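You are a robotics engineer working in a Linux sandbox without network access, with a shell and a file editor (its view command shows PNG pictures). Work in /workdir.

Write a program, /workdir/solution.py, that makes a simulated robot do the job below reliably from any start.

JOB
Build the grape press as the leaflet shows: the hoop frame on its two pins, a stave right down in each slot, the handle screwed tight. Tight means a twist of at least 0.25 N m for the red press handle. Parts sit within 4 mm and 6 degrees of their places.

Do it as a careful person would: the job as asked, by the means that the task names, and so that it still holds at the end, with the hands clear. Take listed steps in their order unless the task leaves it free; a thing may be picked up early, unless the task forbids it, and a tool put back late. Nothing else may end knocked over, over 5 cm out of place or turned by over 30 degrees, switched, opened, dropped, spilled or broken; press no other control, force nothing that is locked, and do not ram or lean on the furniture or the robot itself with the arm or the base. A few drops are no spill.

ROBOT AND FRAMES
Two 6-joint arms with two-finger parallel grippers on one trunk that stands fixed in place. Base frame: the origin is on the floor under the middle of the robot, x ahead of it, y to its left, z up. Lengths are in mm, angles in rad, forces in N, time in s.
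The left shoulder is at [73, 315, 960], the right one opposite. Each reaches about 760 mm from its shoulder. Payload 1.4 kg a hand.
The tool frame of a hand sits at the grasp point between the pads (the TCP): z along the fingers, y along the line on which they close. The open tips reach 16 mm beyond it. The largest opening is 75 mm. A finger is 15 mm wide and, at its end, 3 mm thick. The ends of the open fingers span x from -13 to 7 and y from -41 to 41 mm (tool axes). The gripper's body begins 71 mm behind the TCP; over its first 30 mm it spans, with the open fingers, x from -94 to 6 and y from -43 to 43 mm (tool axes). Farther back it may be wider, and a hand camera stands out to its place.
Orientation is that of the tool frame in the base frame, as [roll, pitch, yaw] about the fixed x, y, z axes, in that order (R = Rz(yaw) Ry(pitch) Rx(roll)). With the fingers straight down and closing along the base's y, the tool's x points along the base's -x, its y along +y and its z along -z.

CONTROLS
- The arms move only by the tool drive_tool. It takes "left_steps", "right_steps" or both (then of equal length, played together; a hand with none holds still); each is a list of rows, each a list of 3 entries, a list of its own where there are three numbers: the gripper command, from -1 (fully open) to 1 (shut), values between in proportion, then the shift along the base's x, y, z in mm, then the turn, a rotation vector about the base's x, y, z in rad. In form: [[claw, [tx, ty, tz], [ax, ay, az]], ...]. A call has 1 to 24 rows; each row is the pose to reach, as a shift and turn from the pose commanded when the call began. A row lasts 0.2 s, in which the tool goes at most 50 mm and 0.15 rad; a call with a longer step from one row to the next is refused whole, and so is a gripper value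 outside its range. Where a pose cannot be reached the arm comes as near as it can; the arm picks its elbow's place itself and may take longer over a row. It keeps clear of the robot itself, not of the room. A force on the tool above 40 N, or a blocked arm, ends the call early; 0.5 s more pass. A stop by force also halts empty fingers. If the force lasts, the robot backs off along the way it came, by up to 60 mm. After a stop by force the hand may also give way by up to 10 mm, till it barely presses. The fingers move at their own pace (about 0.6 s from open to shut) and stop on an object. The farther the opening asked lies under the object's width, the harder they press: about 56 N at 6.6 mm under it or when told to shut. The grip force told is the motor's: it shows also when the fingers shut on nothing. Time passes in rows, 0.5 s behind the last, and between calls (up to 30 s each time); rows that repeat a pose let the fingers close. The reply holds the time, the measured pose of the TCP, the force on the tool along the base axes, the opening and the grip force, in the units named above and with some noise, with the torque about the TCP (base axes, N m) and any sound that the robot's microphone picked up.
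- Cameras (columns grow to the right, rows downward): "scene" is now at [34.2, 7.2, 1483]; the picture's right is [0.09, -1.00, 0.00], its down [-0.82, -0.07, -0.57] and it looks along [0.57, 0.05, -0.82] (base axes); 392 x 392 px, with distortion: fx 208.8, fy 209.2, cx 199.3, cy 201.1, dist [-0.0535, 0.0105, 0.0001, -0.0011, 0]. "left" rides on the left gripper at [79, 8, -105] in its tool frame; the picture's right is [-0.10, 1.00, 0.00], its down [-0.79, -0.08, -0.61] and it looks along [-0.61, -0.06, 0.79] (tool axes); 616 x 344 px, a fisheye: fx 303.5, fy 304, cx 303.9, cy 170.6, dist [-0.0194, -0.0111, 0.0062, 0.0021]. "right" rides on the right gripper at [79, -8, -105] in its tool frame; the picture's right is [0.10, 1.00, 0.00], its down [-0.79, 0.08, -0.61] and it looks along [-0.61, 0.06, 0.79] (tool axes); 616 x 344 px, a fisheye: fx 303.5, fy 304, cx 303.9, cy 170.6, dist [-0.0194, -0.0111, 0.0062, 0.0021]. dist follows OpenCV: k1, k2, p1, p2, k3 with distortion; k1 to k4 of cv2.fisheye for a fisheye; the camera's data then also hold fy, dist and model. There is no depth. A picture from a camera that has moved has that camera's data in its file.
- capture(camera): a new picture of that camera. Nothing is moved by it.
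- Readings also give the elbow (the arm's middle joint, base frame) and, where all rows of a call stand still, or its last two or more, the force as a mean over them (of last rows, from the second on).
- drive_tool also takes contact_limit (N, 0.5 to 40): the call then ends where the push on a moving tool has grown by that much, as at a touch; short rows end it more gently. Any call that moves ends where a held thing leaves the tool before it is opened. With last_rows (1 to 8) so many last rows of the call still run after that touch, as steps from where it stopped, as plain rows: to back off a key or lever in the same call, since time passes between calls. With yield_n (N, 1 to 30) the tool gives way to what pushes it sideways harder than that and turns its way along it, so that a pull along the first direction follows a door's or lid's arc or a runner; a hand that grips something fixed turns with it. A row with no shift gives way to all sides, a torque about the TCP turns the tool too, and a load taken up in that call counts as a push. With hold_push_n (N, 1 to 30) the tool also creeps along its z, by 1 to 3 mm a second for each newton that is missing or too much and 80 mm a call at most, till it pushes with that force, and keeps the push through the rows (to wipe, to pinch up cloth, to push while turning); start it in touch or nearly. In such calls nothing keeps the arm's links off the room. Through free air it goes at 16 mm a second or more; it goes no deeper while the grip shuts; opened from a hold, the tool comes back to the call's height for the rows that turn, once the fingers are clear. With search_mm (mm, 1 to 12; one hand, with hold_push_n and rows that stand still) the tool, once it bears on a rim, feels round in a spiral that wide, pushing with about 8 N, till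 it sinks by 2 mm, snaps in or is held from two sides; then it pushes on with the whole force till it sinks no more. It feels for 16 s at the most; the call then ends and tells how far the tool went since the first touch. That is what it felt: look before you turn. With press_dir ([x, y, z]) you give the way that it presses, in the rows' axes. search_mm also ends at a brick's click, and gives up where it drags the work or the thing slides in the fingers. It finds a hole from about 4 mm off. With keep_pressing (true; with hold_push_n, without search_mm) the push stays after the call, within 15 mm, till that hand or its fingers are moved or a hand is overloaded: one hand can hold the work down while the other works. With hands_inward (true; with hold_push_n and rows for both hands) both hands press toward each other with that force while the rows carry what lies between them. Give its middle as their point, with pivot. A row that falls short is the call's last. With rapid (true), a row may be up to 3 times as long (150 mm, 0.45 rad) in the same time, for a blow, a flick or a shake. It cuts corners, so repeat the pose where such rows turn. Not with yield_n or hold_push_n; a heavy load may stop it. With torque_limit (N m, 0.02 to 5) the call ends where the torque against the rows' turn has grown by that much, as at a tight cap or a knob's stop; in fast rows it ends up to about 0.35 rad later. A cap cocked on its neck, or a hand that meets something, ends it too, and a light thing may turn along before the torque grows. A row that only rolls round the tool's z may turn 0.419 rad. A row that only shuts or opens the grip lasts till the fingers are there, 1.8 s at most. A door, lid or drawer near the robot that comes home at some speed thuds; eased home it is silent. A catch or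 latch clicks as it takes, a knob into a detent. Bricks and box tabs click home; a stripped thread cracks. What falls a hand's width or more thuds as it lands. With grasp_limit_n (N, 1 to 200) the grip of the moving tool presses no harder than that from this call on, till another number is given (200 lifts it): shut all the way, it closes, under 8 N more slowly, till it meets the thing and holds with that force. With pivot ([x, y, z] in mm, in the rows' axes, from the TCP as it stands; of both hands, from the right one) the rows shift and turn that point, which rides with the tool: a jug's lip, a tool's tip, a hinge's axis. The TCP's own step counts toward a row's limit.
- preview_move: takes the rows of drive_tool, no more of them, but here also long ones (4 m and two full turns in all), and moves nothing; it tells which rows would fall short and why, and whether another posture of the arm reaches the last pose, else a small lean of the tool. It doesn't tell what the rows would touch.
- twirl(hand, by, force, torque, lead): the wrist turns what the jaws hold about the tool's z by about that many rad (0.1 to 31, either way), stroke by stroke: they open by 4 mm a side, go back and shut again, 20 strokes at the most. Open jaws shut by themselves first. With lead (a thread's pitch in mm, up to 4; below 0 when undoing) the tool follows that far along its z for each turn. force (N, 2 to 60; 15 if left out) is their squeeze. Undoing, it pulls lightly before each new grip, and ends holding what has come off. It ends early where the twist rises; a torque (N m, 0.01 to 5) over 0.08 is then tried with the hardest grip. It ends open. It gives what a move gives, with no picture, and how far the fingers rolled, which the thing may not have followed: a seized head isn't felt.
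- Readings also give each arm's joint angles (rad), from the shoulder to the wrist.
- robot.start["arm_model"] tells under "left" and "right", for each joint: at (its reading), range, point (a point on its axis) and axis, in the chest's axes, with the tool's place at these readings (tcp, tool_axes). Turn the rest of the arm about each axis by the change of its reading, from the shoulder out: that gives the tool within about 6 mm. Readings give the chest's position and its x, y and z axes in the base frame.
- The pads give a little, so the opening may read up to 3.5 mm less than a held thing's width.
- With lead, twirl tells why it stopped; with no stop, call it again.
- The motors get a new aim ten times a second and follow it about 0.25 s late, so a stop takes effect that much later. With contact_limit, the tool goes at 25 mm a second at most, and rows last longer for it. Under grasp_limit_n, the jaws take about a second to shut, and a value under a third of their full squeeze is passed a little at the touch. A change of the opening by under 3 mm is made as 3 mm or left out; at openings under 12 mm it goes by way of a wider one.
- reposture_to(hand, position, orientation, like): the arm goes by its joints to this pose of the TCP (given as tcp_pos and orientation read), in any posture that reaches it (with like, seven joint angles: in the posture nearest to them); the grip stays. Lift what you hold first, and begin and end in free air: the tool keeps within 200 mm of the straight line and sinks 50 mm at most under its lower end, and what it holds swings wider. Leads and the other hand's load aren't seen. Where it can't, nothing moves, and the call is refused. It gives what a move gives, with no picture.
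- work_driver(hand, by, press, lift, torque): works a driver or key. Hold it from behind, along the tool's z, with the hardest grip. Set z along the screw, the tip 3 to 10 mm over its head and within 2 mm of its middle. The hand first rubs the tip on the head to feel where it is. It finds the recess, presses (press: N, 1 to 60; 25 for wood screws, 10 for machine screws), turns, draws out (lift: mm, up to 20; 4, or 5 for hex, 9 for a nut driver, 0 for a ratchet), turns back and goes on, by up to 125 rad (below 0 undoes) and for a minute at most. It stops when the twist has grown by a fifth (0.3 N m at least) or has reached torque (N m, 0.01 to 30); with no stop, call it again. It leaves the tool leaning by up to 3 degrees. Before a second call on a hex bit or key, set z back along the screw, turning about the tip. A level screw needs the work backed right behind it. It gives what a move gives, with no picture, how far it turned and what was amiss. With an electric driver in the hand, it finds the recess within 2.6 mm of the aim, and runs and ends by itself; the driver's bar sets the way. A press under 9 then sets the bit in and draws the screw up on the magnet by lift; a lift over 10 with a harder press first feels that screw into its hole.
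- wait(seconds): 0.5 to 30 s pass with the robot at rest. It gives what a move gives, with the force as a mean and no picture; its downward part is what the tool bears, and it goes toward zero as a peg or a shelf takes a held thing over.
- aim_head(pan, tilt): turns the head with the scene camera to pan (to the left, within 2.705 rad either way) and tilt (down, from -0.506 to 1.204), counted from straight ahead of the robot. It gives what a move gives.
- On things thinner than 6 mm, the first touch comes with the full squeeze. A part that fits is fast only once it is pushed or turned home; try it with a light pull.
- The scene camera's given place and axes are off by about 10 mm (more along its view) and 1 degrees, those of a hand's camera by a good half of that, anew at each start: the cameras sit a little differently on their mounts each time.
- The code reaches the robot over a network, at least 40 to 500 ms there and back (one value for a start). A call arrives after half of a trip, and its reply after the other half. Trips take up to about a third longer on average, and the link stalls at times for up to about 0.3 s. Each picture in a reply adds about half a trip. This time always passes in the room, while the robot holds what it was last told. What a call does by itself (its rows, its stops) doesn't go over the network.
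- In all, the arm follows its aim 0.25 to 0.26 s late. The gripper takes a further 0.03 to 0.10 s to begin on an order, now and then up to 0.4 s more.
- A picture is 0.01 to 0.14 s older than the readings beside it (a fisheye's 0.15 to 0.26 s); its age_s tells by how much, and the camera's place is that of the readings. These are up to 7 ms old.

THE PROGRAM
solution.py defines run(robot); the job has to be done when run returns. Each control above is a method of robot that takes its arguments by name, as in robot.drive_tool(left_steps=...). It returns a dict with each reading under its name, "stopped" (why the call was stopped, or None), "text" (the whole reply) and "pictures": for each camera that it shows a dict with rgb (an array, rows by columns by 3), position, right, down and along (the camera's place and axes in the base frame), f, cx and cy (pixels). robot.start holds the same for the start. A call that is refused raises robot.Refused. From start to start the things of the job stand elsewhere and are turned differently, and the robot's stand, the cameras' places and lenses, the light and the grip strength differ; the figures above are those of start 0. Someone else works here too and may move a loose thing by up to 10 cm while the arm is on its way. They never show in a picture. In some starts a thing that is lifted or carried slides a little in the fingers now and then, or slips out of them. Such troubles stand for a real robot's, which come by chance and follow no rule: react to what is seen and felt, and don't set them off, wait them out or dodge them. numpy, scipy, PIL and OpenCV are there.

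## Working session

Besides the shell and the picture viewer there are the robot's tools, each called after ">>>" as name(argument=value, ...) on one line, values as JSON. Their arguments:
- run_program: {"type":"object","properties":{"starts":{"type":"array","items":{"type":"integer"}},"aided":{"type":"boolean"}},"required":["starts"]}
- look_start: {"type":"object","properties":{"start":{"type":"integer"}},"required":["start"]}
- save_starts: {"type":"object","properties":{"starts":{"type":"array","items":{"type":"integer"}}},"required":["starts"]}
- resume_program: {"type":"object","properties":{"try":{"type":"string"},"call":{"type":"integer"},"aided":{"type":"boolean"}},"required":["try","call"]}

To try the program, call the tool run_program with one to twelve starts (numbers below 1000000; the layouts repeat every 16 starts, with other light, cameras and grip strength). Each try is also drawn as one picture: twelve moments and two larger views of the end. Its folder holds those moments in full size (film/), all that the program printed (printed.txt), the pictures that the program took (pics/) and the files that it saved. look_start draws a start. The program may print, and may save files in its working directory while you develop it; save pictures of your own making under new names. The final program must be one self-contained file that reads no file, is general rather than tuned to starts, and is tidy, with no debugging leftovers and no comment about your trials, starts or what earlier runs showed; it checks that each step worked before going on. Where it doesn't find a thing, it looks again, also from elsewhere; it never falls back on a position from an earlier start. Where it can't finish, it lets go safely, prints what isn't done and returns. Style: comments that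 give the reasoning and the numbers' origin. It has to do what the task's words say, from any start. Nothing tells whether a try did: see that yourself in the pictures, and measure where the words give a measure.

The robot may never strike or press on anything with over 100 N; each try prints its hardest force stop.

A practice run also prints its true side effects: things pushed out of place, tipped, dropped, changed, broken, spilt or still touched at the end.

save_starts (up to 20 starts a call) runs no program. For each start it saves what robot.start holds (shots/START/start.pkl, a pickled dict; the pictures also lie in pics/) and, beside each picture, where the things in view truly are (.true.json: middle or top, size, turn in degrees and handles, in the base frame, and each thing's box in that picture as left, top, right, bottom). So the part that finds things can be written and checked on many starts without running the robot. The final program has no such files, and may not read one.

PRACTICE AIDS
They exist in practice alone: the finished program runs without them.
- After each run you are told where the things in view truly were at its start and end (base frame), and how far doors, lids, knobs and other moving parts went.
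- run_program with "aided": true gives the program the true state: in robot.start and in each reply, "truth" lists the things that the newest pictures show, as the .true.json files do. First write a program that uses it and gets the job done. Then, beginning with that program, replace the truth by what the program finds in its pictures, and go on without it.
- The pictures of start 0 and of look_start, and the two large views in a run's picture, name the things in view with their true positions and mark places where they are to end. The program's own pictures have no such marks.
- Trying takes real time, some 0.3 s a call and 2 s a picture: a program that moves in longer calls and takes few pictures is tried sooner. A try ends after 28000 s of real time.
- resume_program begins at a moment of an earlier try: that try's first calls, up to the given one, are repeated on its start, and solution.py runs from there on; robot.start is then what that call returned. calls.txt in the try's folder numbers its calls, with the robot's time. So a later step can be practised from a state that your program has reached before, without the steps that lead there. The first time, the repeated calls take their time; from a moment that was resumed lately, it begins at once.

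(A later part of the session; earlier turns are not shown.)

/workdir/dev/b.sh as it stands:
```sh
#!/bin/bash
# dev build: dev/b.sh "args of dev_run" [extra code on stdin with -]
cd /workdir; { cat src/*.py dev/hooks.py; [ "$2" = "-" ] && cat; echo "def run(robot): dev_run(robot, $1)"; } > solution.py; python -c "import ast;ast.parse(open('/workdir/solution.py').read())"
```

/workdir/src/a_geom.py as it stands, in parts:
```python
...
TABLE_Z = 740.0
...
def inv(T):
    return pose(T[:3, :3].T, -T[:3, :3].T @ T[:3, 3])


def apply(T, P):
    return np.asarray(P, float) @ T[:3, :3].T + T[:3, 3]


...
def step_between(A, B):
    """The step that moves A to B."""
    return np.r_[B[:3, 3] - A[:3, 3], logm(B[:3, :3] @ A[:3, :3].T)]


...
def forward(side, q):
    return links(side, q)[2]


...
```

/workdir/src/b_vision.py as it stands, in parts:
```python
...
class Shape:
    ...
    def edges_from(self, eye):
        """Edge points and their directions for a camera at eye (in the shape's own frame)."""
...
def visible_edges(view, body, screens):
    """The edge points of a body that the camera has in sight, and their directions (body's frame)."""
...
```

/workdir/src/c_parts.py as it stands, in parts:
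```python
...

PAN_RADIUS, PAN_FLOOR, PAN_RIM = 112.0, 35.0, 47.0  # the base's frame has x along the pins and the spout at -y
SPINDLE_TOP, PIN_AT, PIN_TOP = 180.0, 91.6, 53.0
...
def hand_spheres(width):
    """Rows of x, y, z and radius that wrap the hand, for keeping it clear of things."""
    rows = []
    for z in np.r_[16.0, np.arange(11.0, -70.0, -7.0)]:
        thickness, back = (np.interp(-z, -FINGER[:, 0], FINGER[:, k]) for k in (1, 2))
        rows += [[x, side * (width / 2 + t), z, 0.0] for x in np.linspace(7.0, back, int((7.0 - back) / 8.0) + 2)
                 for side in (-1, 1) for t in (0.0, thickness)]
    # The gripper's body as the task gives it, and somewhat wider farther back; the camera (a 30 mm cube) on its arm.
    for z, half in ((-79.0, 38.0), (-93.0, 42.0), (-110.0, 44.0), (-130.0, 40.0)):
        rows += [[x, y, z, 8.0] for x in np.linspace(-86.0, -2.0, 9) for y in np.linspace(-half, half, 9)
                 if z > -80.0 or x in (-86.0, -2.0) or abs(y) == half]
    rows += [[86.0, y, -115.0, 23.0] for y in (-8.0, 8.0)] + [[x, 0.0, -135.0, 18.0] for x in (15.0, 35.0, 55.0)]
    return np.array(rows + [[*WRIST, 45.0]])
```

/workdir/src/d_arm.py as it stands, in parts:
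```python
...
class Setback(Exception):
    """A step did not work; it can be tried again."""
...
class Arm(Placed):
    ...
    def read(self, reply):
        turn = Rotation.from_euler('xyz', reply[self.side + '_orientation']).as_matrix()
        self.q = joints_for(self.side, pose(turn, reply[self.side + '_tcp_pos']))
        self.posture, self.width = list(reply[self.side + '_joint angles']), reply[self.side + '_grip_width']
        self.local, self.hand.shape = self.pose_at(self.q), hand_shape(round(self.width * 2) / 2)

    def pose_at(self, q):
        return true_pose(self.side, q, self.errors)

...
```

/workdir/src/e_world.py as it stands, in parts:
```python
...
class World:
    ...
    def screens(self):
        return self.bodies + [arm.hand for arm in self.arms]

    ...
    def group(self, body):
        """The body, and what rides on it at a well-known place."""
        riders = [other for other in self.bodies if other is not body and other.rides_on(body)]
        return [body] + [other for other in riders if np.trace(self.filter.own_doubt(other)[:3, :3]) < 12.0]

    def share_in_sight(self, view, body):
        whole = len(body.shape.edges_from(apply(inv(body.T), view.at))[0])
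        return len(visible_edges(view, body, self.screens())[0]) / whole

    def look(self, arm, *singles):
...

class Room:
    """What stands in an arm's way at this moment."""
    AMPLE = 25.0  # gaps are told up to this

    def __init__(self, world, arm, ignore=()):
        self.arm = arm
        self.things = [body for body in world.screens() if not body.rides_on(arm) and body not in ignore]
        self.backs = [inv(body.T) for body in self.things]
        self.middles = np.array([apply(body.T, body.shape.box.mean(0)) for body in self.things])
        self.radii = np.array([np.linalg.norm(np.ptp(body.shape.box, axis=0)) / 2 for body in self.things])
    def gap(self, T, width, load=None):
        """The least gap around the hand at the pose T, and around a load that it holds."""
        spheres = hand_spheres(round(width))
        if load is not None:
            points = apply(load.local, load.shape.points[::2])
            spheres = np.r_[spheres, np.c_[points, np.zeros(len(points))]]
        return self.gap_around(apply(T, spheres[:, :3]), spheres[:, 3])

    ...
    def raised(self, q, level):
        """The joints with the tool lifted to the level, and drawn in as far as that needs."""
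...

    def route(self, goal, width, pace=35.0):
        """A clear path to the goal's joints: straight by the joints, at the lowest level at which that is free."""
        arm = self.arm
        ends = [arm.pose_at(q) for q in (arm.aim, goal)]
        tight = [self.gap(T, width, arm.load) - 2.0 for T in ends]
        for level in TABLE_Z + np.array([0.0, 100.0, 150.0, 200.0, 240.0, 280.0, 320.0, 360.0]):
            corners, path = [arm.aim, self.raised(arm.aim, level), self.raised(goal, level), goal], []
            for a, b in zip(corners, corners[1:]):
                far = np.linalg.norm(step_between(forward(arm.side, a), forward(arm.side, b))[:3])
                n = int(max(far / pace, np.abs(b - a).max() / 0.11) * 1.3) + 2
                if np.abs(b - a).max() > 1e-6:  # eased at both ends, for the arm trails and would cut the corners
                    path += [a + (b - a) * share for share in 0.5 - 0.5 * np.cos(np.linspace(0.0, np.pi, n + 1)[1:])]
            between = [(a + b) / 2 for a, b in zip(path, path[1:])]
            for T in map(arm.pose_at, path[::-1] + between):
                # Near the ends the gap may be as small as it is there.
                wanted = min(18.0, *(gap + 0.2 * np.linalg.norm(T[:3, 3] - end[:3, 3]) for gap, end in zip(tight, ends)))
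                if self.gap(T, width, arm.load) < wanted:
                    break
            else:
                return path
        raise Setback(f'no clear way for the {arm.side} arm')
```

```bash
cd /workdir && cat src/g_hands.py src/h_job.py dev/hooks.py dev/ov.py
```

```text
# ----------------------------------------------------------------------------------------------
# Handling the parts
# ----------------------------------------------------------------------------------------------

def carried(covariance, lever):
    """The covariance of a step, told for a point that lies lever away."""
    H = np.eye(6)
    H[:3, 3:] = np.cross(np.eye(3), lever).T
    return H @ covariance @ H.T


class Hands:
    """Moving about, looking, taking and putting. One arm works at a time; the other waits aside."""

    def __init__(self, robot):
        self.world = World(robot)
        self.arms, self.parked = self.world.arms, set()

    def nearest_arm(self, point):
        return min(self.arms, key=lambda arm: np.linalg.norm((point - arm.axis)[:2]))

    def park(self, arm):
        """Folds the arm to its own side, out of the head camera's view of the job."""
        if arm not in self.parked:
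            side = np.sign(arm.axis[1])
            azimuth = side * max(1.25, 1.3 + side * self.world.ahead)
            goal = joints_for(arm.side, pose(tool_axes(azimuth, 0.0), arm.axis + 230.0 * toward(azimuth) + 1020.0 * UP))
            arm.follow(Room(self.world, arm).route(goal, arm.width, pace=45.0))
            self.parked.add(arm)

    def travel(self, arm, T, opening=None, rounds=1):
        for other in self.arms:
            if other is not arm:
                self.park(other)
        self.parked.discard(arm)
        path = Room(self.world, arm).route(arm.solve(T), max(arm.width, opening or 0.0))
        if opening is not None:
            arm.aim_grip(opening)
        arm.settle(T, path, rounds)

    def viewpoints(self, arm, target, distances=(330.0, 280.0, 400.0)):
        """Poses, the best first, from which the arm's camera sees the target between or under the fingers."""
        room, options = Room(self.world, arm), []
        for far, swing, tilt in itertools.product(distances, (0.0, -0.4, 0.4, -0.8, 0.8), (0.0, 0.2, 0.4, 0.55)):
            R = tool_axes(bearing(target - arm.axis) + swing, tilt)
            T = pose(R, target - R @ (CAMERA + far * unit([-0.4, 0.0, 0.9])))
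            cost = awkwardness(arm, [T]) + 0.3 * tilt + 0.004 * abs(far - distances[0])
            if cost < np.inf and np.linalg.norm((T[:3, 3] - arm.axis)[:2]) > 230.0 and room.gap(T, OPEN) >= room.AMPLE:
                options.append((cost, swing, T))
        options.sort(key=lambda option: option[0])
        swings = [swing for _, swing, _ in options]
        return [T for k, (_, swing, T) in enumerate(options) if swing not in swings[:k]]

    def inspect(self, arm, target, distances=(330.0, 280.0, 400.0)):
        """Goes to one viewpoint after the other, for as long as the caller wants more."""
        for T in self.viewpoints(arm, target, distances):
            self.travel(arm, T, OPEN)
            yield T

    def survey(self):
        """Finds all parts with the head's camera, and sets each arm's camera right against them."""
        world = self.world
        for arm in self.arms:
            arm.resync()
        for arm in self.arms:
            self.park(arm)
        view = world.capture()
        world.find_table(view)
        world.discover(view)
        if not world.all('base'):
            raise Setback('the base is not to be seen')
        for arm in self.arms:
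            for _ in self.inspect(arm, world.one('base').at + 40.0 * UP, (380.0, 450.0, 520.0)):
                view, seen = world.look(arm)
                if world.one('base') in seen:
                    world.discover(view)
                    break

    def sight(self, arm, part):
        """Looks at a part that is about to be taken. Returns how far it is from where it was thought to be."""
        was = inv(arm.T) @ part.T
        self.world.filter.widen(part, doubt(1.0, 0.0, 0.0, 1.0))
        if part not in self.world.look(arm, part)[1]:
            raise Setback(f'the {part.kind} is not where it was')
        return np.linalg.norm((inv(arm.T) @ part.T - was)[:3, 3])

    def take(self, part, place):
        """Takes the part with a grip that suits its place, and lifts it. Returns the Grip, or None if none suits."""
        world = self.world
        for _ in range(4):
            grip = choose_grip(world, self.arms, part, place)
            if grip is None:
                return None
            arm, planned = grip.arm, part.T

            def tool(lift):
                return shifted(spun(part.T, grip.turn) @ grip.G, lift * UP)

            self.travel(arm, tool(55.0), grip.hold.opening)
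            self.sight(arm, part)
            if np.linalg.norm(part.at - planned[:3, 3]) > 20.0:
                continue
            over = part.shape.box[1, 2] - grip.hold.tips + 9.0
            arm.settle(tool(over), arm.line(tool(over), 15.0), rounds=1)
            if self.sight(arm, part) < 10.0:
                break
        else:
            raise Setback(f'the {part.kind} does not stay put')
        arm.settle(tool(over))
        if arm.slide(-over * UP, 9.0)[2] < -6.5:
            arm.slide(over * UP)
            raise Setback(f'the fingers came down on the {part.kind}')
        arm.open_to(0.0)
        if not -5.0 < arm.width - grip.hold.width < 3.0:
            arm.open_to(grip.hold.opening)
            arm.slide(over * UP)
            raise Setback(f'the fingers missed the {part.kind}')
        # The pads centre and square the part; along them it stays as it stood.
        slip = step_between(np.eye(4), inv(arm.T) @ spun(part.T, grip.turn) @ grip.G) * [1, 0, 1, 0, 1, 0]
        held = moved(np.eye(4), slip) @ inv(grip.G)
        world.put(part, arm.T @ held, arm, carried(np.diag([1.0, 0.4, 1.0, 0.01, 0.025, 0.01]) ** 2, held[:3, 3] - PINCH))
        arm.load = part
        arm.slide(55.0 * UP)
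        self.check_load(arm)
        return grip

    def check_load(self, arm):
        """Looks, and measures how the load sits in the fingers. Returns what was seen."""
        part = arm.load
        seen = self.world.look(arm, part)[1]
        if part not in seen:
            raise Setback(f'the {part.kind} is not in the fingers as it was')
        return seen

    def bring_over(self, grip, place, lift):
        """Holds the load truly at the lift over its place."""
        arm = grip.arm
        for _ in range(3):
            before = self.tool_over(grip, place, lift)
            self.check_load(arm)
            T = self.tool_over(grip, place, lift)
            far = np.linalg.norm(step_between(arm.T, T) * [1, 1, 1, 100, 100, 100])
            arm.settle(T, arm.line(T, 12.0) if far > 8.0 else ())
            if far < 4.0:
                break

    @staticmethod
    def tool_over(grip, place, lift):
        return shifted(spun(pose_of(place), grip.place_turn), lift * UP) @ inv(grip.arm.load.local)

    def put(self, grip, place):
        """Lowers the load into its place as far as the hand has room, and lets go."""
        world, arm, part = self.world, grip.arm, grip.arm.load
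        self.travel(arm, self.tool_over(grip, place, place.entry))
        self.bring_over(grip, place, place.entry)
        room = Room(world, arm)
        lifts = [lift for lift in np.arange(place.slack, -0.1, -2.0)
                 if min(room.gap(self.tool_over(grip, place, lift - down), grip.hold.opening) for down in (0.0, -4.0)) > 2.5]
        release = min(lifts, default=place.slack)
        for k in range(5):
            if arm.slide(-26.0 * UP, 6.0)[2] > -6.0:
                break
            arm.slide(26.0 * UP)
            self.bring_over(grip, place, place.entry)
        else:
            raise Setback(f'the {part.kind} does not go in')
        short = arm.slide((release + 26.0 - place.entry) * UP, 10.0)
        print('release', release, 'short', short)
        self.let_go(grip, place)

    def let_go(self, grip, place):
        world, arm, part = self.world, grip.arm, grip.arm.load
        above = self.tool_over(grip, place, place.entry)
        arm.load = None
        arm.follow([arm.aim])
        arm.open_to(grip.hold.opening)
        world.put(part, spun(pose_of(place), grip.place_turn), place.parent, doubt(0.6, 0.5, 0.5, 3.0))
        arm.follow(arm.line(above, 18.0))


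# ----------------------------------------------------------------------------------------------
# The job
# ----------------------------------------------------------------------------------------------

class Job(Hands):

    def on_spindle(self, z, yaw, turns):
        entry = SPINDLE_TOP + 10.0 - z
        return Place(self.world.one('base'), upright(0.0, 0.0, z, yaw), entry, min(66.0, entry - 30.0), turns)

    def deliver(self, part, place):
        grip = self.take(part, place)
        if grip is None:
            raise Setback('no grip')
        self.put(grip, place)

    def loose(self, kind):
        base = self.world.one('base')
        arm = self.nearest_arm(base.at)
        return sorted((part for part in self.world.all(kind) if part.parent is not base), key=lambda part: np.linalg.norm(part.at - arm.axis))

    def stack(self, kind, z, yaw=0.0):
        self.deliver(self.loose(kind)[0], self.on_spindle(z, yaw, ALIKE[kind]))

    def seat_frame(self):
        world = self.world
        frame = world.one('frame')
        arm = self.nearest_arm(frame.at)
        for _ in self.inspect(arm, frame.at + 30.0 * UP):
            if world.find_lugs(world.look(arm)[0], frame):
                break
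        self.deliver(frame, Place(world.one('base'), upright(0.0, 0.0, PAN_FLOOR), 157.0, 0.0, BOTH_WAYS))

    def set_stave(self, slot):
        angle = slot * np.pi / 6
        place = Place(self.world.one('base'), upright(*(SLOT_AT * toward(angle))[:2], PAN_FLOOR, angle + np.pi / 2), FRAME_TOP + 9.0, 36.0, BOTH_WAYS)
        self.deliver(self.loose('stave')[0], place)

    def steps(self):
        return ([('survey', self.survey, ()), ('strainer', self.stack, ('strainer', 35.0)), ('board', self.stack, ('board', 57.0))]
                + [(f'block {k + 1}', self.stack, ('block', 87.0 + 18.0 * k, k * np.pi / 2)) for k in range(3)]
                + [('frame', self.seat_frame, ())] + [(f'stave {k + 1}', self.set_stave, (k,)) for k in range(12)]
                + [('collar', self.stack, ('collar', 141.0))])


def run(robot):
    job = Job(robot)
    for name, step, arguments in job.steps():
        step(*arguments)


# ================= development hooks (not part of the final program) =================
import pickle, time, os, sys, traceback, io
np.set_printoptions(precision=1, suppress=True, linewidth=200)
DEV = dict(n=0, robot=None, calls=0, truth=None, clock=0.0, log=open('log.txt', 'w'))
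def say(*a):
    print('%6.1f c%d' % (DEV['clock'], DEV['calls']), *a, file=DEV['log'], flush=True)
_print = print
def print(*a, **k):
    if 'file' not in k: say('PRINT', *a)
    _print(*a, **k)
class Spy:
    def __init__(s, robot): s.r = robot; s.start = robot.start; s.Refused = robot.Refused
    def __getattr__(s, name):
        f = getattr(s.r, name)
        def g(**k):
            r = f(**k); DEV['calls'] += 1; DEV['clock'] = r.get('clock', DEV['clock']); DEV['reply'] = r
            if r.get('truth'): DEV['truth'] = r['truth']
            if name == 'capture':
                pic = dict(r['pictures'][k['camera']]); DEV['pic'] = pic
            if r.get('stopped') or 'sound' in r or 'heard' in r.get('text', ''): say('REPLY', name, r.get('stopped'), {k: v for k, v in r.items() if 'sound' in k or 'heard' in k}, [l for l in r['text'].split('\n') if 'heard' in l or 'sound' in l])
            return r
        return g
def dev_draw(view, bodies, screens, s=2):
    im = cv2.resize(view.rgb[:, :, ::-1], None, fx=s, fy=s, interpolation=cv2.INTER_CUBIC); im = (255 * (im / 255.) ** .75).astype(np.uint8)
    for b in bodies:
        P, _ = visible_edges(view, b, screens)
        for u in view.project(apply(b.T, P)): cv2.circle(im, (int(((u[0] + .5) * s - .5) * 16), int(((u[1] + .5) * s - .5) * 16)), 14, (0, 255, 0) if b.match > 0.45 else (255, 0, 255), -1, cv2.LINE_AA, 4)
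    return np.ascontiguousarray(im[::-1, ::-1]) if view.fisheye else im
class Pick(pickle.Pickler):
    def persistent_id(s, o):
        if isinstance(o, Spy): return 'robot'
        if isinstance(o, Shape):
            return next(('shape ' + k for k, v in SHAPES.items() if v is o), 'hand')
        if isinstance(o, type) and globals().get(o.__name__) is o and o.__module__ == World.__module__: return 'class ' + o.__name__
        if isinstance(o, np.ndarray) and o.size > 100000: return 'none'
class Unpick(pickle.Unpickler):
    def persistent_load(s, k):
        if k == 'robot': return DEV['robot']
        if k == 'hand': return hand_shape(OPEN)
        if k == 'none': return None
        return SHAPES[k[6:]] if k.startswith('shape') else globals()[k[6:]]
def dump(o, fn):
    with open(fn, 'wb') as f: Pick(f).dump(o)
_look, _measure, _settle, _slide, _choose, _open = World.look, World.measure, Arm.settle, Arm.slide, choose_grip, Arm.open_to
def look(self, arm, *singles, **k):
    DEV['n'] += 1; DEV['m'] = []
    view, seen = _look(self, arm, *singles, **k)
    os.makedirs('ov', exist_ok=True)
    cv2.imwrite('ov/%03d.jpg' % DEV['n'], dev_draw(view, self.bodies, self.screens()))
    say('look', DEV['n'], arm.side if arm else 'scene', ' '.join(DEV['m']))
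    return view, seen
def measure(self, view, group, *a, **k):
    b = group[0]; T0 = inv(view.T) @ b.T; ok = _measure(self, view, group, *a, **k); s = step_between(view.T @ T0, b.T)
    n = sum(x.seen for x in group)
    DEV.setdefault('m', []).append('%s%s:%.2f/%d(%.1f,%.1f)' % ('' if ok else '!', b.kind[:4], sum(x.seen * x.match for x in group) / max(n, 1), n, np.linalg.norm(s[:3]), np.degrees(np.linalg.norm(s[3:]))))
    return ok
def settle(self, T, *a, **k):
    c = DEV['calls']; _settle(self, T, *a, **k); s = step_between(self.T, T)
    say('  settle', self.side, DEV['calls'] - c, 'at', self.at, 'miss', s[:3], s[3:] * 1e3, 'lag', (self.aim - self.q) * 1e3)
def slide(self, by, *a, **k):
    r = _slide(self, by, *a, **k); say('  slide', np.array(by), 'short', r, 'F', DEV['reply'][self.side + '_force'], 'lag', (self.aim - self.q) * 1e3); return r
def open_to(self, w):
    _open(self, w); say('  grip', w, '->', self.width, 'at', self.at)
def choose_grip(world, arms, part, place, *a, **k):
    t = time.process_time(); g = _choose(world, arms, part, place, *a, **k)
    if g and not a and not k: say('grip', part.kind, g.arm.side, 'hold', np.array(g.hold), 'tilt %.0f' % np.degrees(np.arccos(-g.G[2, 2])), 'turns %.0f %.0f' % (np.degrees(g.turn), np.degrees(g.place_turn)), '%.1fs' % (time.process_time() - t))
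    return g
World.look, World.measure, Arm.settle, Arm.slide, Arm.open_to = look, measure, settle, slide, open_to
def dev_start(robot, resume=None):
    DEV['robot'] = Spy(robot)
    if resume is None: return Job(DEV['robot']), 0
    with open(resume, 'rb') as f: job, k, DEV['calls'], DEV['n'] = Unpick(f).load()
    job.world.note(robot.start)
    return job, k
def dev_run(robot, resume=None, last=99, skip=(), then=None):
    job, first = dev_start(robot, resume)
    try:
        for k, (name, step, arguments) in enumerate(job.steps()):
            if first <= k <= last and k not in skip:
                dump((job, k, DEV['calls'], DEV['n']), 'ck%02d.pkl' % k); say('=====', k, name)
                (job.attempt(name, step, arguments) if hasattr(job, 'attempt') else step(*arguments))
        dump((job, min(last, k) + 1, DEV['calls'], DEV['n']), 'ck%02d.pkl' % (min(last, k) + 1)); say('===== end')
        if then: then(job)
    except Exception:
        say(traceback.format_exc()); _print(traceback.format_exc()[-500:])
import sys,cv2,numpy as np,glob
d=glob.glob('/workdir/runs/%s*'%sys.argv[1])[-1]; ims=[]
for n in sys.argv[3:]:
    im=cv2.imread('%s/ov/%03d.jpg'%(d,int(n))); k=float(sys.argv[2]); im=cv2.resize(im,None,fx=k,fy=k,interpolation=cv2.INTER_AREA); cv2.putText(im,n,(4,18),0,.6,(0,255,255),2); ims.append(im)
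h=max(i.shape[0] for i in ims); w=max(i.shape[1] for i in ims); cols=min(len(ims),max(1,1900//w))
ims=[cv2.copyMakeBorder(i,0,h-i.shape[0],0,w-i.shape[1],0) for i in ims]
while len(ims)%cols: ims.append(ims[0]*0)
cv2.imwrite('/workdir/dev/m.png',np.vstack([np.hstack(ims[i:i+cols]) for i in range(0,len(ims),cols)]))
```

```bash
cd /workdir && ls runs/016_start7 && python dev/ov.py 016 .5 6 10 14 22 23 25 26 27 && tail -40 runs/016_start7/log.txt
```

```text
calls.txt
ck00.pkl
ck01.pkl
ck02.pkl
ck03.pkl
ck04.pkl
ck05.pkl
ck06.pkl
ck07.pkl
film
film.png
log.txt
ov
pics
printed.txt
solution.py
 204.0 c88   grip 48.0 -> 48.3 at [417.1  57.8 872.4]
 206.0 c89 ===== 5 block 3
 206.0 c89 grip block right hold [ 0.  0.  0.  5. 34. 48.] tilt 25 turns 0 0 0.1s
 216.5 c91   settle right 2 at [ 423.1 -141.2  818.2] miss [-1.3 -0.2 -0.9] [3.2 1.8 4.1] lag [-0.8 -1.3  6.5 -2.8  4.1  4.6]
 216.5 c92 look 19 right base:0.76/373(0.6,0.1) bloc:0.99/98(0.4,0.0)
 219.8 c93   settle right 1 at [ 421.2 -142.   784.5] miss [ 0.5  0.4 -0.2] [-1.2 -0.9 -1. ] lag [ 0.9  1.6 -2.1 -0.7 -1.4 -1.9]
 219.8 c94 look 20 right base:0.77/192(0.5,0.0) bloc:0.98/129(0.1,0.0)
 222.4 c95   settle right 1 at [ 422.3 -141.   784. ] miss [-0.6 -0.4  0.3] [-1.1  1.5  2.7] lag [-0.3 -1.   0.2  4.  -0.1  3.5]
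 224.0 c96   slide [ -0.  -0. -22.] short [-1.  -0.9 -2.1] F [-0.1, 1.1, 0.7] lag [-0.9  3.8  3.8 -3.7 -1.   0.8]
 225.4 c97   grip 0.0 -> 33.3 at [ 422.8 -140.5  764.4]
 227.4 c98   slide [ 0.  0. 55.] short [2.4 0.4 3. ] F [0.2, -0.3, -1.9] lag [-1.1 -6.  -3.3 -1.3 -0.9 -3.7]
 227.4 c99 look 21 right base:0.78/284(0.7,0.1) bloc:0.90/107(0.4,0.3)
 235.3 c101   settle right 2 at [421.2  53.2 953.6] miss [0.3 0.1 1.1] [ 0.8 -2.4  2.6] lag [-0.5 -0.1 -4.9  3.4  1.1  3.1]
 235.3 c102 look 22 right base:0.57/201(0.6,0.2) rack:0.74/344(0.8,0.1) fram:0.58/532(0.5,0.1) bloc:0.88/107(0.1,0.2)
 238.1 c103   settle right 1 at [420.6  52.1 955.3] miss [ 0.9  1.2 -0.6] [ 5.2  0.1 -1.7] lag [-0.5  1.9 -0.  -6.3  3.2 -2.5]
 240.1 c104   slide [ -0.  -0. -26.] short [ 0.4 -0.2  0.7] F [1.9, 1.1, 0.4] lag [-0.6 -6.8  9.8 -8.9 -1.  -2.8]
 242.2 c105   slide [ -0.  -0. -40.] short [-0.4 -1.3  1.1] F [0.5, -0.2, 1.7] lag [-1.1 -9.8 13.3 -6.5 -1.1 -2.4]
 242.2 c105 PRINT release 1.0 short [-0.4 -1.3  1.1]
 244.7 c107   grip 48.0 -> 48.3 at [420.7  53.8 886.6]
 246.5 c108 ===== 6 frame
 260.6 c111   settle left 1 at [400.7 332.2 952.3] miss [ 0.4  0.2 -0.6] [ 1.7  1.1 -0.9] lag [-0.4  2.6 -0.8 -0.8  1.7 -0.9]
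 260.6 c112 look 23 left hand:0.93/100(0.1,0.3) fram:0.52/1056(2.7,0.2) base:0.77/648(2.6,0.4)
 260.6 c112 grip frame left hold [  0.5 -34.   58.9  63.   16.   28. ] tilt 52 turns 180 0 0.3s
 268.8 c114   settle left 2 at [553.7 373.7 873.2] miss [-1.1  0.   0.2] [1.4 3.  3. ] lag [-0.1 -6.7 10.7 -5.1  3.   3.7]
 268.8 c115 look 24 left fram:0.76/546(4.6,0.8) base:0.78/626(0.9,0.1)
 271.9 c116   settle left 1 at [551.8 372.9 846.8] miss [1.  0.9 1.6] [ 1.8 -5.5  4.7] lag [ 1.  -5.4  4.  -9.1  0.1  5.9]
 271.9 c117 look 25 left fram:0.71/618(2.1,0.1)
 276.5 c119   settle left 2 at [554.  376.4 848.2] miss [-1.  -1.   0.2] [-2.8  3.5  0.1] lag [-0.7 -2.5  4.2  1.4 -1.4  1.3]
 278.2 c120   slide [ -0.  -0. -30.] short [-0.9 -0.7 -2.6] F [0.7, 0.0, 0.4] lag [-0.3  6.2 -1.1  3.4 -1.6 -5.6]
 279.7 c121   grip 0.0 -> 17.0 at [551.7 374.3 820.9]
 281.7 c122   slide [ 0.  0. 55.] short [0.4 1.  3.7] F [-1.1, -1.0, -4.9] lag [ -0.7 -11.1   2.6  -1.7   8.7  -2.1]
 281.7 c123 look 26 left base:0.64/323(3.2,0.3) fram:0.59/503(2.3,0.6)
 289.9 c125   settle left 2 at [ 476.6   98.6 1011.1] miss [-0.6 -0.9  1.9] [-2.2 -6.7 -0.1] lag [-2.3 -6.9  3.5 -5.3  0.1  3.7]
 289.9 c126 look 27 left coll:0.52/56(2.7,0.2) fram:0.62/505(0.1,0.1)
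 292.5 c127   settle left 1 at [ 475.9   97.1 1010. ] miss [0.1 0.5 3. ] [-4.  -7.4  0.2] lag [ 1.9 -6.6  1.  -2.7 -2.4  0.1]
 294.5 c128   slide [ -0.  -0. -26.] short [ 0.8 -0.1 -2. ] F [-0.1, 0.7, -3.4] lag [  0.6   1.9   7.7 -13.2  -1.5  -1.4]
 298.3 c129   slide [  -0.   -0. -131.] short [-1.5 -1.5 -3.5] F [1.1, 0.5, -3.0] lag [ -3.6   6.4   6.5 -10.8  -4.5 -11.8]
 298.3 c129 PRINT release 0.0 short [-1.5 -1.5 -3.5]
 301.1 c131   grip 28.0 -> 27.8 at [477.8 101.1 855.9]
 303.9 c132 ===== end
```

View /workdir/dev/m.png

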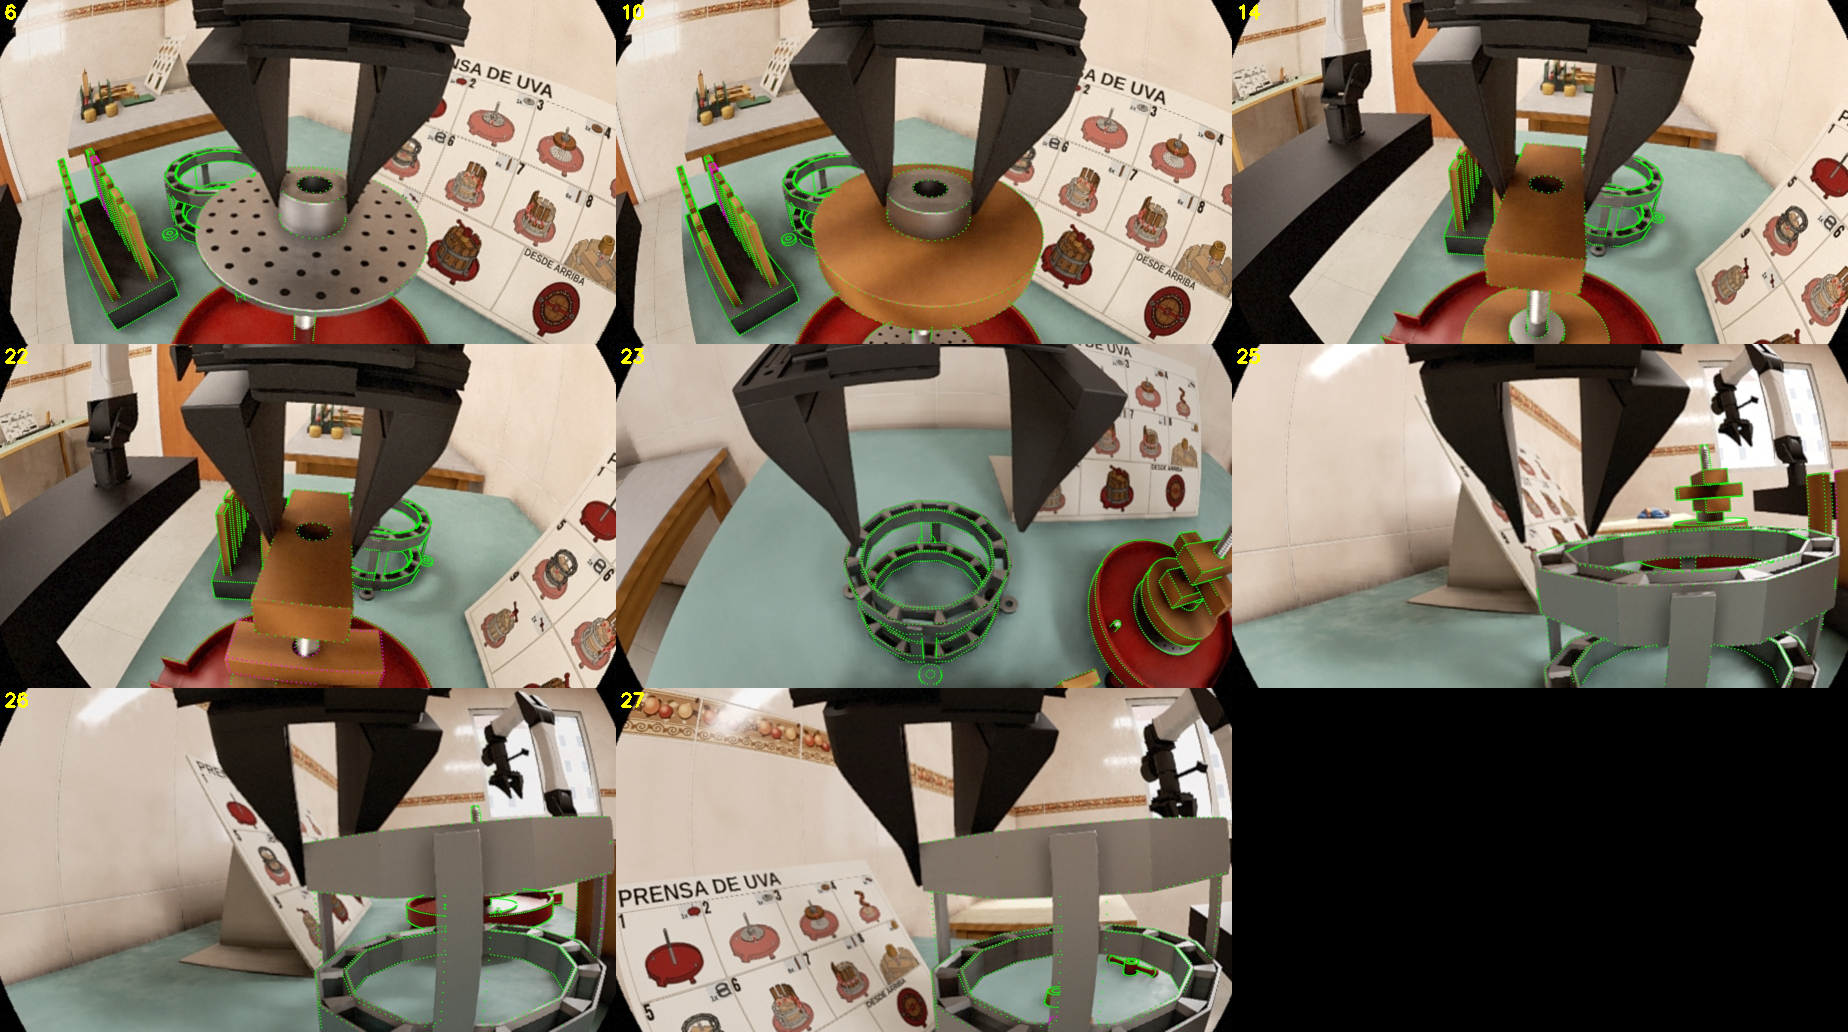

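```bash
cd /workdir && python - <<'E'
import re
p='src/c_parts.py'; s=open(p).read()
s=s.replace("112.0, 35.0, 47.0  #","112.0, 34.0, 47.0  #")
s=s.replace("for z, half in ((-79.0, 38.0), (-93.0, 42.0)","for z, half in ((-69.0, 38.0), (-81.0, 40.0), (-93.0, 42.0)")
s=s.replace("if z > -80.0 or x in","if z > -70.0 or x in")
open(p,'w').write(s)
p='src/h_job.py'; s=open(p).read()
s=s.replace("('strainer', 35.0)","('strainer', 34.0)").replace("('board', 57.0)","('board', 56.0)").replace("87.0 + 18.0","86.0 + 18.0").replace("141.0","140.0")
open(p,'w').write(s)
E
dev/b.sh "resume='/workdir/runs/016_start7/ck07.pkl', last=9"; tail -3 runs/016_start7/calls.txt
```

```text
130 299.5 s drive_tool
131 301.1 s drive_tool
132 303.9 s drive_tool
```

>>> resume_program(try="016_start7", call=132)

```text
start 7: the program ran to its end; ended at 323 s after 10 calls; force stops 0; side effects: press stave3 is still touched; picture: runs/017_start7/film.png
truly, at the start (base frame, mm): grape press base middle [408.0, 57.0, 830.0], turned -88.0 degrees; steel strainer middle [536.0, -158.0, 751.0], turned 174.0 degrees; round pressing board middle [484.0, -389.0, 755.0], turned 129.0 degrees; pressing block middle [418.0, -136.0, 749.0], turned -83.0 degrees; pressing block middle [342.0, -186.0, 749.0], turned -107.0 degrees; pressing block middle [258.0, -170.0, 749.0], turned 64.0 degrees; brass thrust collar middle [456.0, -264.0, 751.0], turned -69.0 degrees; slotted hoop frame middle [490.0, 339.0, 782.0], turned -97.0 degrees; oak stave middle [263.0, 443.0, 802.0], turned -81.0 degrees; oak stave middle [269.0, 402.0, 802.0], turned -81.0 degrees; oak stave middle [276.0, 360.0, 802.0], turned -81.0 degrees; oak stave middle [282.0, 319.0, 802.0], turned -81.0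 degrees; oak stave middle [288.0, 277.0, 802.0], turned -81.0 degrees; oak stave middle [295.0, 236.0, 802.0], turned -81.0 degrees; oak stave middle [315.0, 451.0, 802.0], turned -81.0 degrees; oak stave middle [321.0, 410.0, 802.0], turned -81.0 degrees
truly, at the end (base frame, mm): grape press base middle [408.0, 57.0, 830.0], turned -88.0 degrees; steel strainer middle [419.0, 58.0, 785.0], turned -158.0 degrees; round pressing board middle [419.0, 59.0, 811.0], turned -175.0 degrees; pressing block middle [417.0, 56.0, 871.0], turned -87.0 degrees; pressing block middle [417.0, 57.0, 853.0], turned -176.0 degrees; pressing block middle [418.0, 59.0, 835.0], turned 92.0 degrees; brass thrust collar middle [456.0, -264.0, 751.0], turned -69.0 degrees; slotted hoop frame middle [418.0, 58.0, 816.0], turned -89.0 degrees; oak stave middle [263.0, 443.0, 802.0], turned -81.0 degrees; oak stave middle [269.0, 402.0, 802.0], turned -81.0 degrees; oak stave middle [276.0, 360.0, 802.0], turned -81.0 degrees; oak stave middle [281.0, 320.0, 855.0], turned -81.0 degrees; oak stave middle [288.0, 277.0, 802.0], turned -81.0 degrees; oak stave middle [295.0, 236.0, 802.0], turned -81.0 degrees; oak stave middle [314.0, 451.0, 802.0], turned -81.0 degrees; oak stave middle [321.0, 410.0, 802.0], turned -81.0 degrees
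ver
    self.put(grip, place)
    ~~~~~~~~^^^^^^^^^^^^^
  File "solution.py", line 1458, in put
    self.travel(arm, self.tool_over(grip, place, place.entry))
    ~~~~~~~~~~~^^^^^^^^^^^^^^^^^^^^^^^^^^^^^^^^^^^^^^^^^^^^^^^
  File "solution.py", line 1340, in travel
    path = Room(self.world, arm).route(arm.solve(T), max(arm.width, opening or 0.0))
  File "solution.py", line 1211, in route
    raise Setback(f'no clear way for the {arm.side} arm')
<run_path>.Setback: no clear way for the left arm
```

```bash
cd /workdir && cat runs/017_start7/log.txt | head -30; python dev/ov.py 017 .75 28 29 30
```

```text
   0.0 c132 ===== 7 stave 1
   0.0 c132 grip stave left hold [ 1.6  0.   0.  98.  26.  35. ] tilt 31 turns 180 180 0.1s
 308.9 c133   settle left 1 at [278.4 320.1 915.8] miss [-0.3 -0.3 -0.6] [-2.   5.6 -2. ] lag [ 0.2  4.6 -1.9  2.9 -2.7 -1.1]
 308.9 c134 look 28 left base:0.70/1342(0.3,0.0) stav:0.98/92(1.5,0.2)
 312.1 c135   settle left 1 at [276.7 318.2 885.7] miss [0.3 0.7 0.7] [ 3.  -2.5  0.6] lag [ 0.9 -1.9 -1.   0.2  2.4 -1.7]
 312.1 c136 look 29 left rack:0.83/1068(0.6,0.1) base:0.71/1213(0.2,0.0) stav:0.90/115(0.4,0.2)
 317.0 c138   settle left 2 at [276.3 318.9 886. ] miss [0.7 0.3 0.4] [ 3.2 -4.4 -1.5] lag [-1.4 -1.5  0.8 -4.   2.6 -1.6]
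 318.6 c139   slide [ -0.  -0. -26.] short [-0.6 -0.3 -1.3] F [0.8, -0.2, 0.4] lag [-5.  -0.7  6.2 -6.1  4.2 -1.8]
 320.0 c140   grip 0.0 -> 25.0 at [277.8 319.8 861.5]
 322.0 c141   slide [ 0.  0. 55.] short [ 1.  -1.1  0.8] F [0.5, -0.7, -1.6] lag [-5.5  2.7 -4.4  0.9 -0.1 -0.5]
 322.0 c142 look 30 left base:0.69/1339(0.8,0.1) stav:0.93/125(3.0,1.6)
 322.0 c142 Traceback (most recent call last):
  File "solution.py", line 1616, in dev_run
    (job.attempt(name, step, arguments) if hasattr(job, 'attempt') else step(*arguments))
                                                                        ~~~~^^^^^^^^^^^^
  File "solution.py", line 1521, in set_stave
    self.deliver(self.loose('stave')[0], place)
    ~~~~~~~~~~~~^^^^^^^^^^^^^^^^^^^^^^^^^^^^^^^
  File "solution.py", line 1499, in deliver
    self.put(grip, place)
    ~~~~~~~~^^^^^^^^^^^^^
  File "solution.py", line 1458, in put
    self.travel(arm, self.tool_over(grip, place, place.entry))
    ~~~~~~~~~~~^^^^^^^^^^^^^^^^^^^^^^^^^^^^^^^^^^^^^^^^^^^^^^^
  File "solution.py", line 1340, in travel
    path = Room(self.world, arm).route(arm.solve(T), max(arm.width, opening or 0.0))
  File "solution.py", line 1211, in route
    raise Setback(f'no clear way for the {arm.side} arm')
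<run_path>.Setback: no clear way for the left arm
```

View /workdir/dev/m.png

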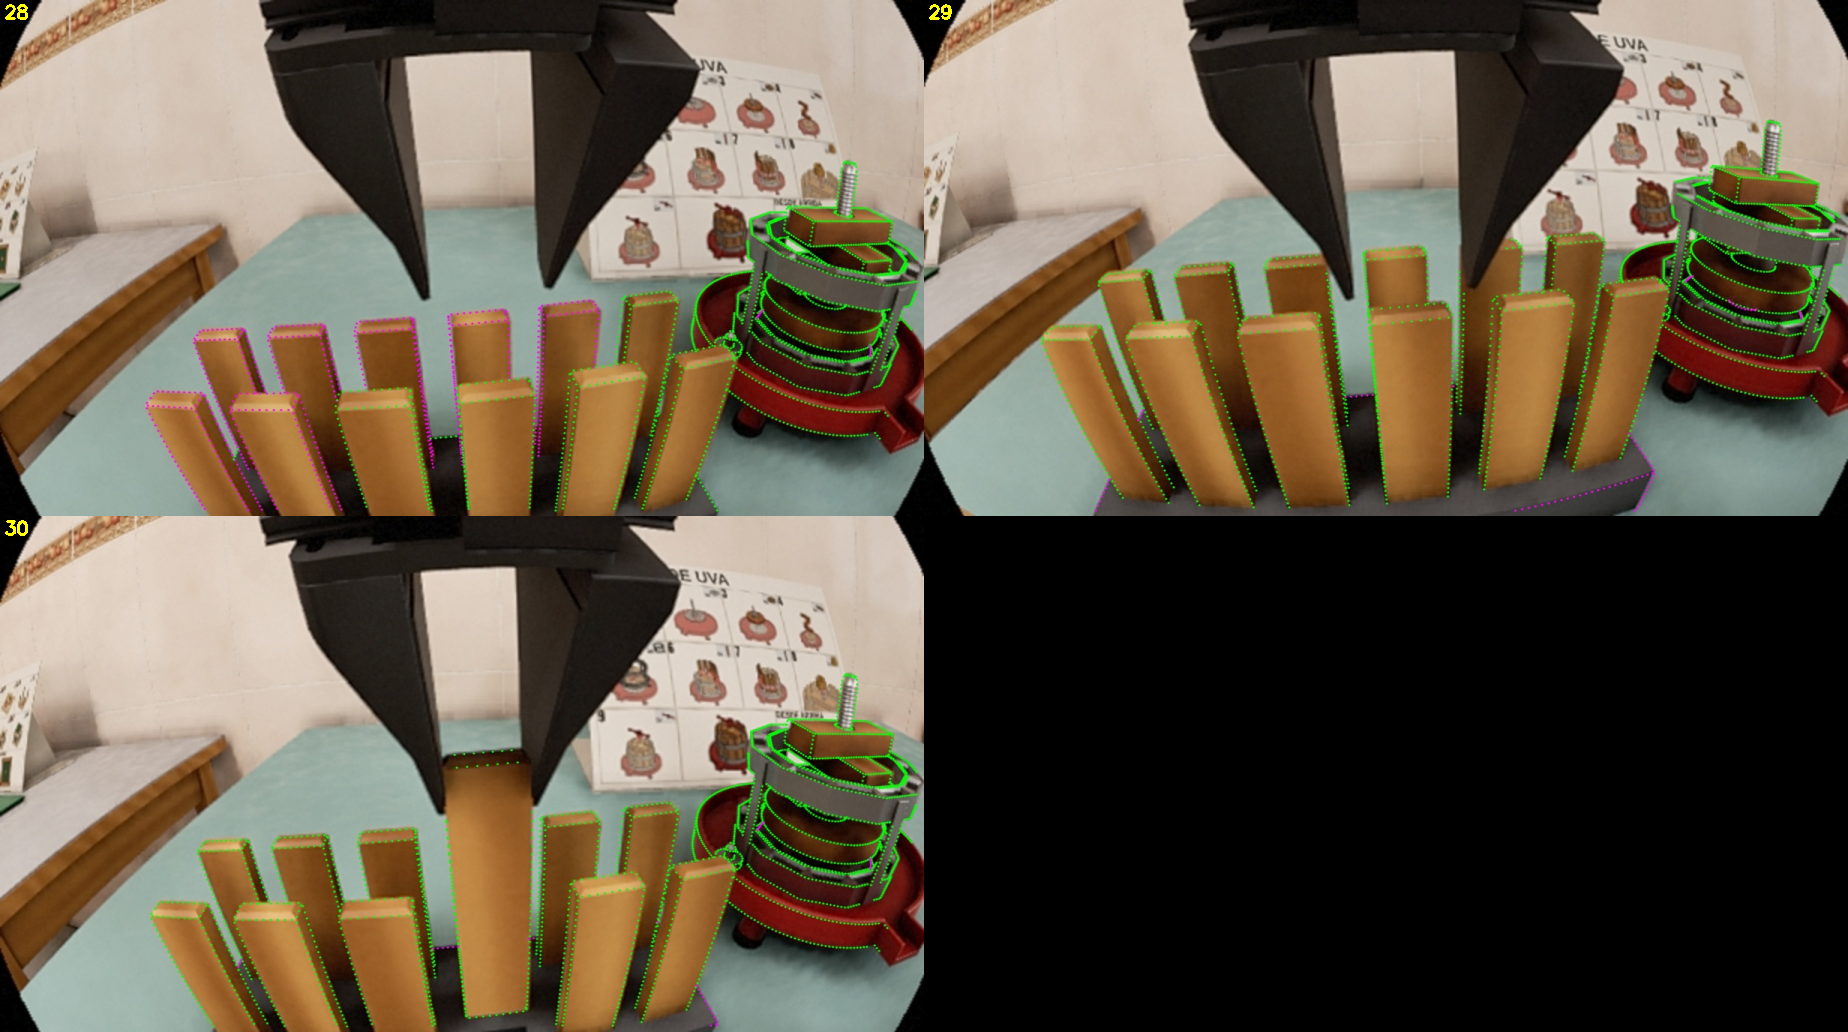

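```bash
cd /workdir && python - <<'E'
p='src/e_world.py'; s=open(p).read()
a=s.index("    def route(self, goal")
s=s[:a]+'''    def route(self, goal, width, pace=35.0):
        """A clear path to the goal's joints: up, across by the joints at the lowest level that is free, and down."""
        arm = self.arm
        ends = [arm.pose_at(q) for q in (arm.aim, goal)]
        tight = [self.gap(T, width, arm.load) - 2.0 for T in ends]
        low = [forward(arm.side, q)[2, 3] for q in (arm.aim, goal)]
        for level in TABLE_Z + np.array([0.0, 100.0, 150.0, 200.0, 240.0, 280.0, 320.0, 360.0]):
            start, end = self.raised(arm.aim, level), self.raised(goal, level)
            far = np.linalg.norm(step_between(forward(arm.side, start), forward(arm.side, end))[:3])
            path = ([self.raised(arm.aim, z) for z in low[0] + (level - low[0]) * eased((level - low[0]) / pace)]
                    + [start + (end - start) * share for share in eased(max(far / pace, np.abs(end - start).max() / 0.11))]
                    + [self.raised(goal, z) for z in level + (low[1] - level) * eased((level - low[1]) / pace)])
            between = [(a + b) / 2 for a, b in zip(path, path[1:])]
            for T in map(arm.pose_at, path[::-1] + between):
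                # Near the ends, and straight over them, the gap may be as small as it is there.
                away = [np.linalg.norm((T[:3, 3] - end[:3, 3]) * [0.2, 0.2, 0.01]) for end in ends]
                if self.gap(T, width, arm.load) < min(18.0, *np.add(tight, away)):
                    break
            else:
                return path
        raise Setback(f'no clear way for the {arm.side} arm')
'''
s=s.replace('''class Room:
''','''def eased(rows):
    """Shares of a way that takes so many rows at full pace. It ends slowly, for the arm trails and would cut corners."""
    return 0.5 - 0.5 * np.cos(np.linspace(0.0, np.pi, int(1.3 * rows) + 3 if rows > 1e-4 else 0)[1:])


class Room:
''')
s=s.replace('''        whole = len(body.shape.edges_from(apply(inv(body.T), view.at))[0])
        return len(visible_edges(view, body, self.screens())[0]) / whole
''','''        """The share of its edge points in sight; or that of one of its riders, if more."""
        return max(len(visible_edges(view, part, self.screens())[0]) / len(part.shape.edges_from(apply(inv(part.T), view.at))[0])
                   for part in self.group(body)[:4])
''')
open(p,'w').write(s)
E
dev/b.sh "resume='/workdir/runs/016_start7/ck07.pkl', last=10"
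```

```text
(no output)
```

>>> resume_program(try="016_start7", call=132)

```text
start 7: the program ran to its end; ended at 361 s after 28 calls; force stops 0; side effects: press stave2 is still touched; picture: runs/018_start7/film.png
truly, at the start (base frame, mm): grape press base middle [408.0, 57.0, 830.0], turned -88.0 degrees; steel strainer middle [536.0, -158.0, 751.0], turned 174.0 degrees; round pressing board middle [484.0, -389.0, 755.0], turned 129.0 degrees; pressing block middle [418.0, -136.0, 749.0], turned -83.0 degrees; pressing block middle [342.0, -186.0, 749.0], turned -107.0 degrees; pressing block middle [258.0, -170.0, 749.0], turned 64.0 degrees; brass thrust collar middle [456.0, -264.0, 751.0], turned -69.0 degrees; slotted hoop frame middle [490.0, 339.0, 782.0], turned -97.0 degrees; oak stave middle [263.0, 443.0, 802.0], turned -81.0 degrees; oak stave middle [269.0, 402.0, 802.0], turned -81.0 degrees; oak stave middle [276.0, 360.0, 802.0], turned -81.0 degrees; oak stave middle [282.0, 319.0, 802.0], turned -81.0 degrees; oak stave middle [288.0, 277.0, 802.0], turned -81.0 degrees; oak stave middle [295.0, 236.0, 802.0], turned -81.0 degrees; oak stave middle [315.0, 451.0, 802.0], turned -81.0 degrees; oak stave middle [321.0, 410.0, 802.0], turned -81.0 degrees
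truly, at the end (base frame, mm): grape press base middle [408.0, 57.0, 830.0], turned -88.0 degrees; steel strainer middle [419.0, 58.0, 785.0], turned -158.0 degrees; round pressing board middle [419.0, 59.0, 811.0], turned -175.0 degrees; pressing block middle [417.0, 56.0, 871.0], turned -87.0 degrees; pressing block middle [417.0, 57.0, 853.0], turned -176.0 degrees; pressing block middle [418.0, 59.0, 835.0], turned 92.0 degrees; brass thrust collar middle [456.0, -264.0, 751.0], turned -69.0 degrees; slotted hoop frame middle [418.0, 58.0, 816.0], turned -88.0 degrees; oak stave middle [263.0, 443.0, 802.0], turned -81.0 degrees; oak stave middle [269.0, 402.0, 802.0], turned -81.0 degrees; oak stave middle [274.0, 360.0, 854.0], turned -81.0 degrees; oak stave middle [420.0, -10.0, 832.0], turned -178.0 degrees; oak stave middle [288.0, 277.0, 802.0], turned -81.0 degrees; oak stave middle [295.0, 236.0, 802.0], turned -81.0 degrees; oak stave middle [314.0, 451.0, 802.0], turned -81.0 degrees; oak stave middle [321.0, 410.0, 802.0], turned -81.0 degrees
release 0.0 short [ -0.7  -0.5 -13. ]
ver
    self.put(grip, place)
    ~~~~~~~~^^^^^^^^^^^^^
  File "solution.py", line 1464, in put
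    self.travel(arm, self.tool_over(grip, place, place.entry))
    ~~~~~~~~~~~^^^^^^^^^^^^^^^^^^^^^^^^^^^^^^^^^^^^^^^^^^^^^^^
  File "solution.py", line 1346, in travel
    path = Room(self.world, arm).route(arm.solve(T), max(arm.width, opening or 0.0))
  File "solution.py", line 1217, in route
    raise Setback(f'no clear way for the {arm.side} arm')
<run_path>.Setback: no clear way for the left arm
```

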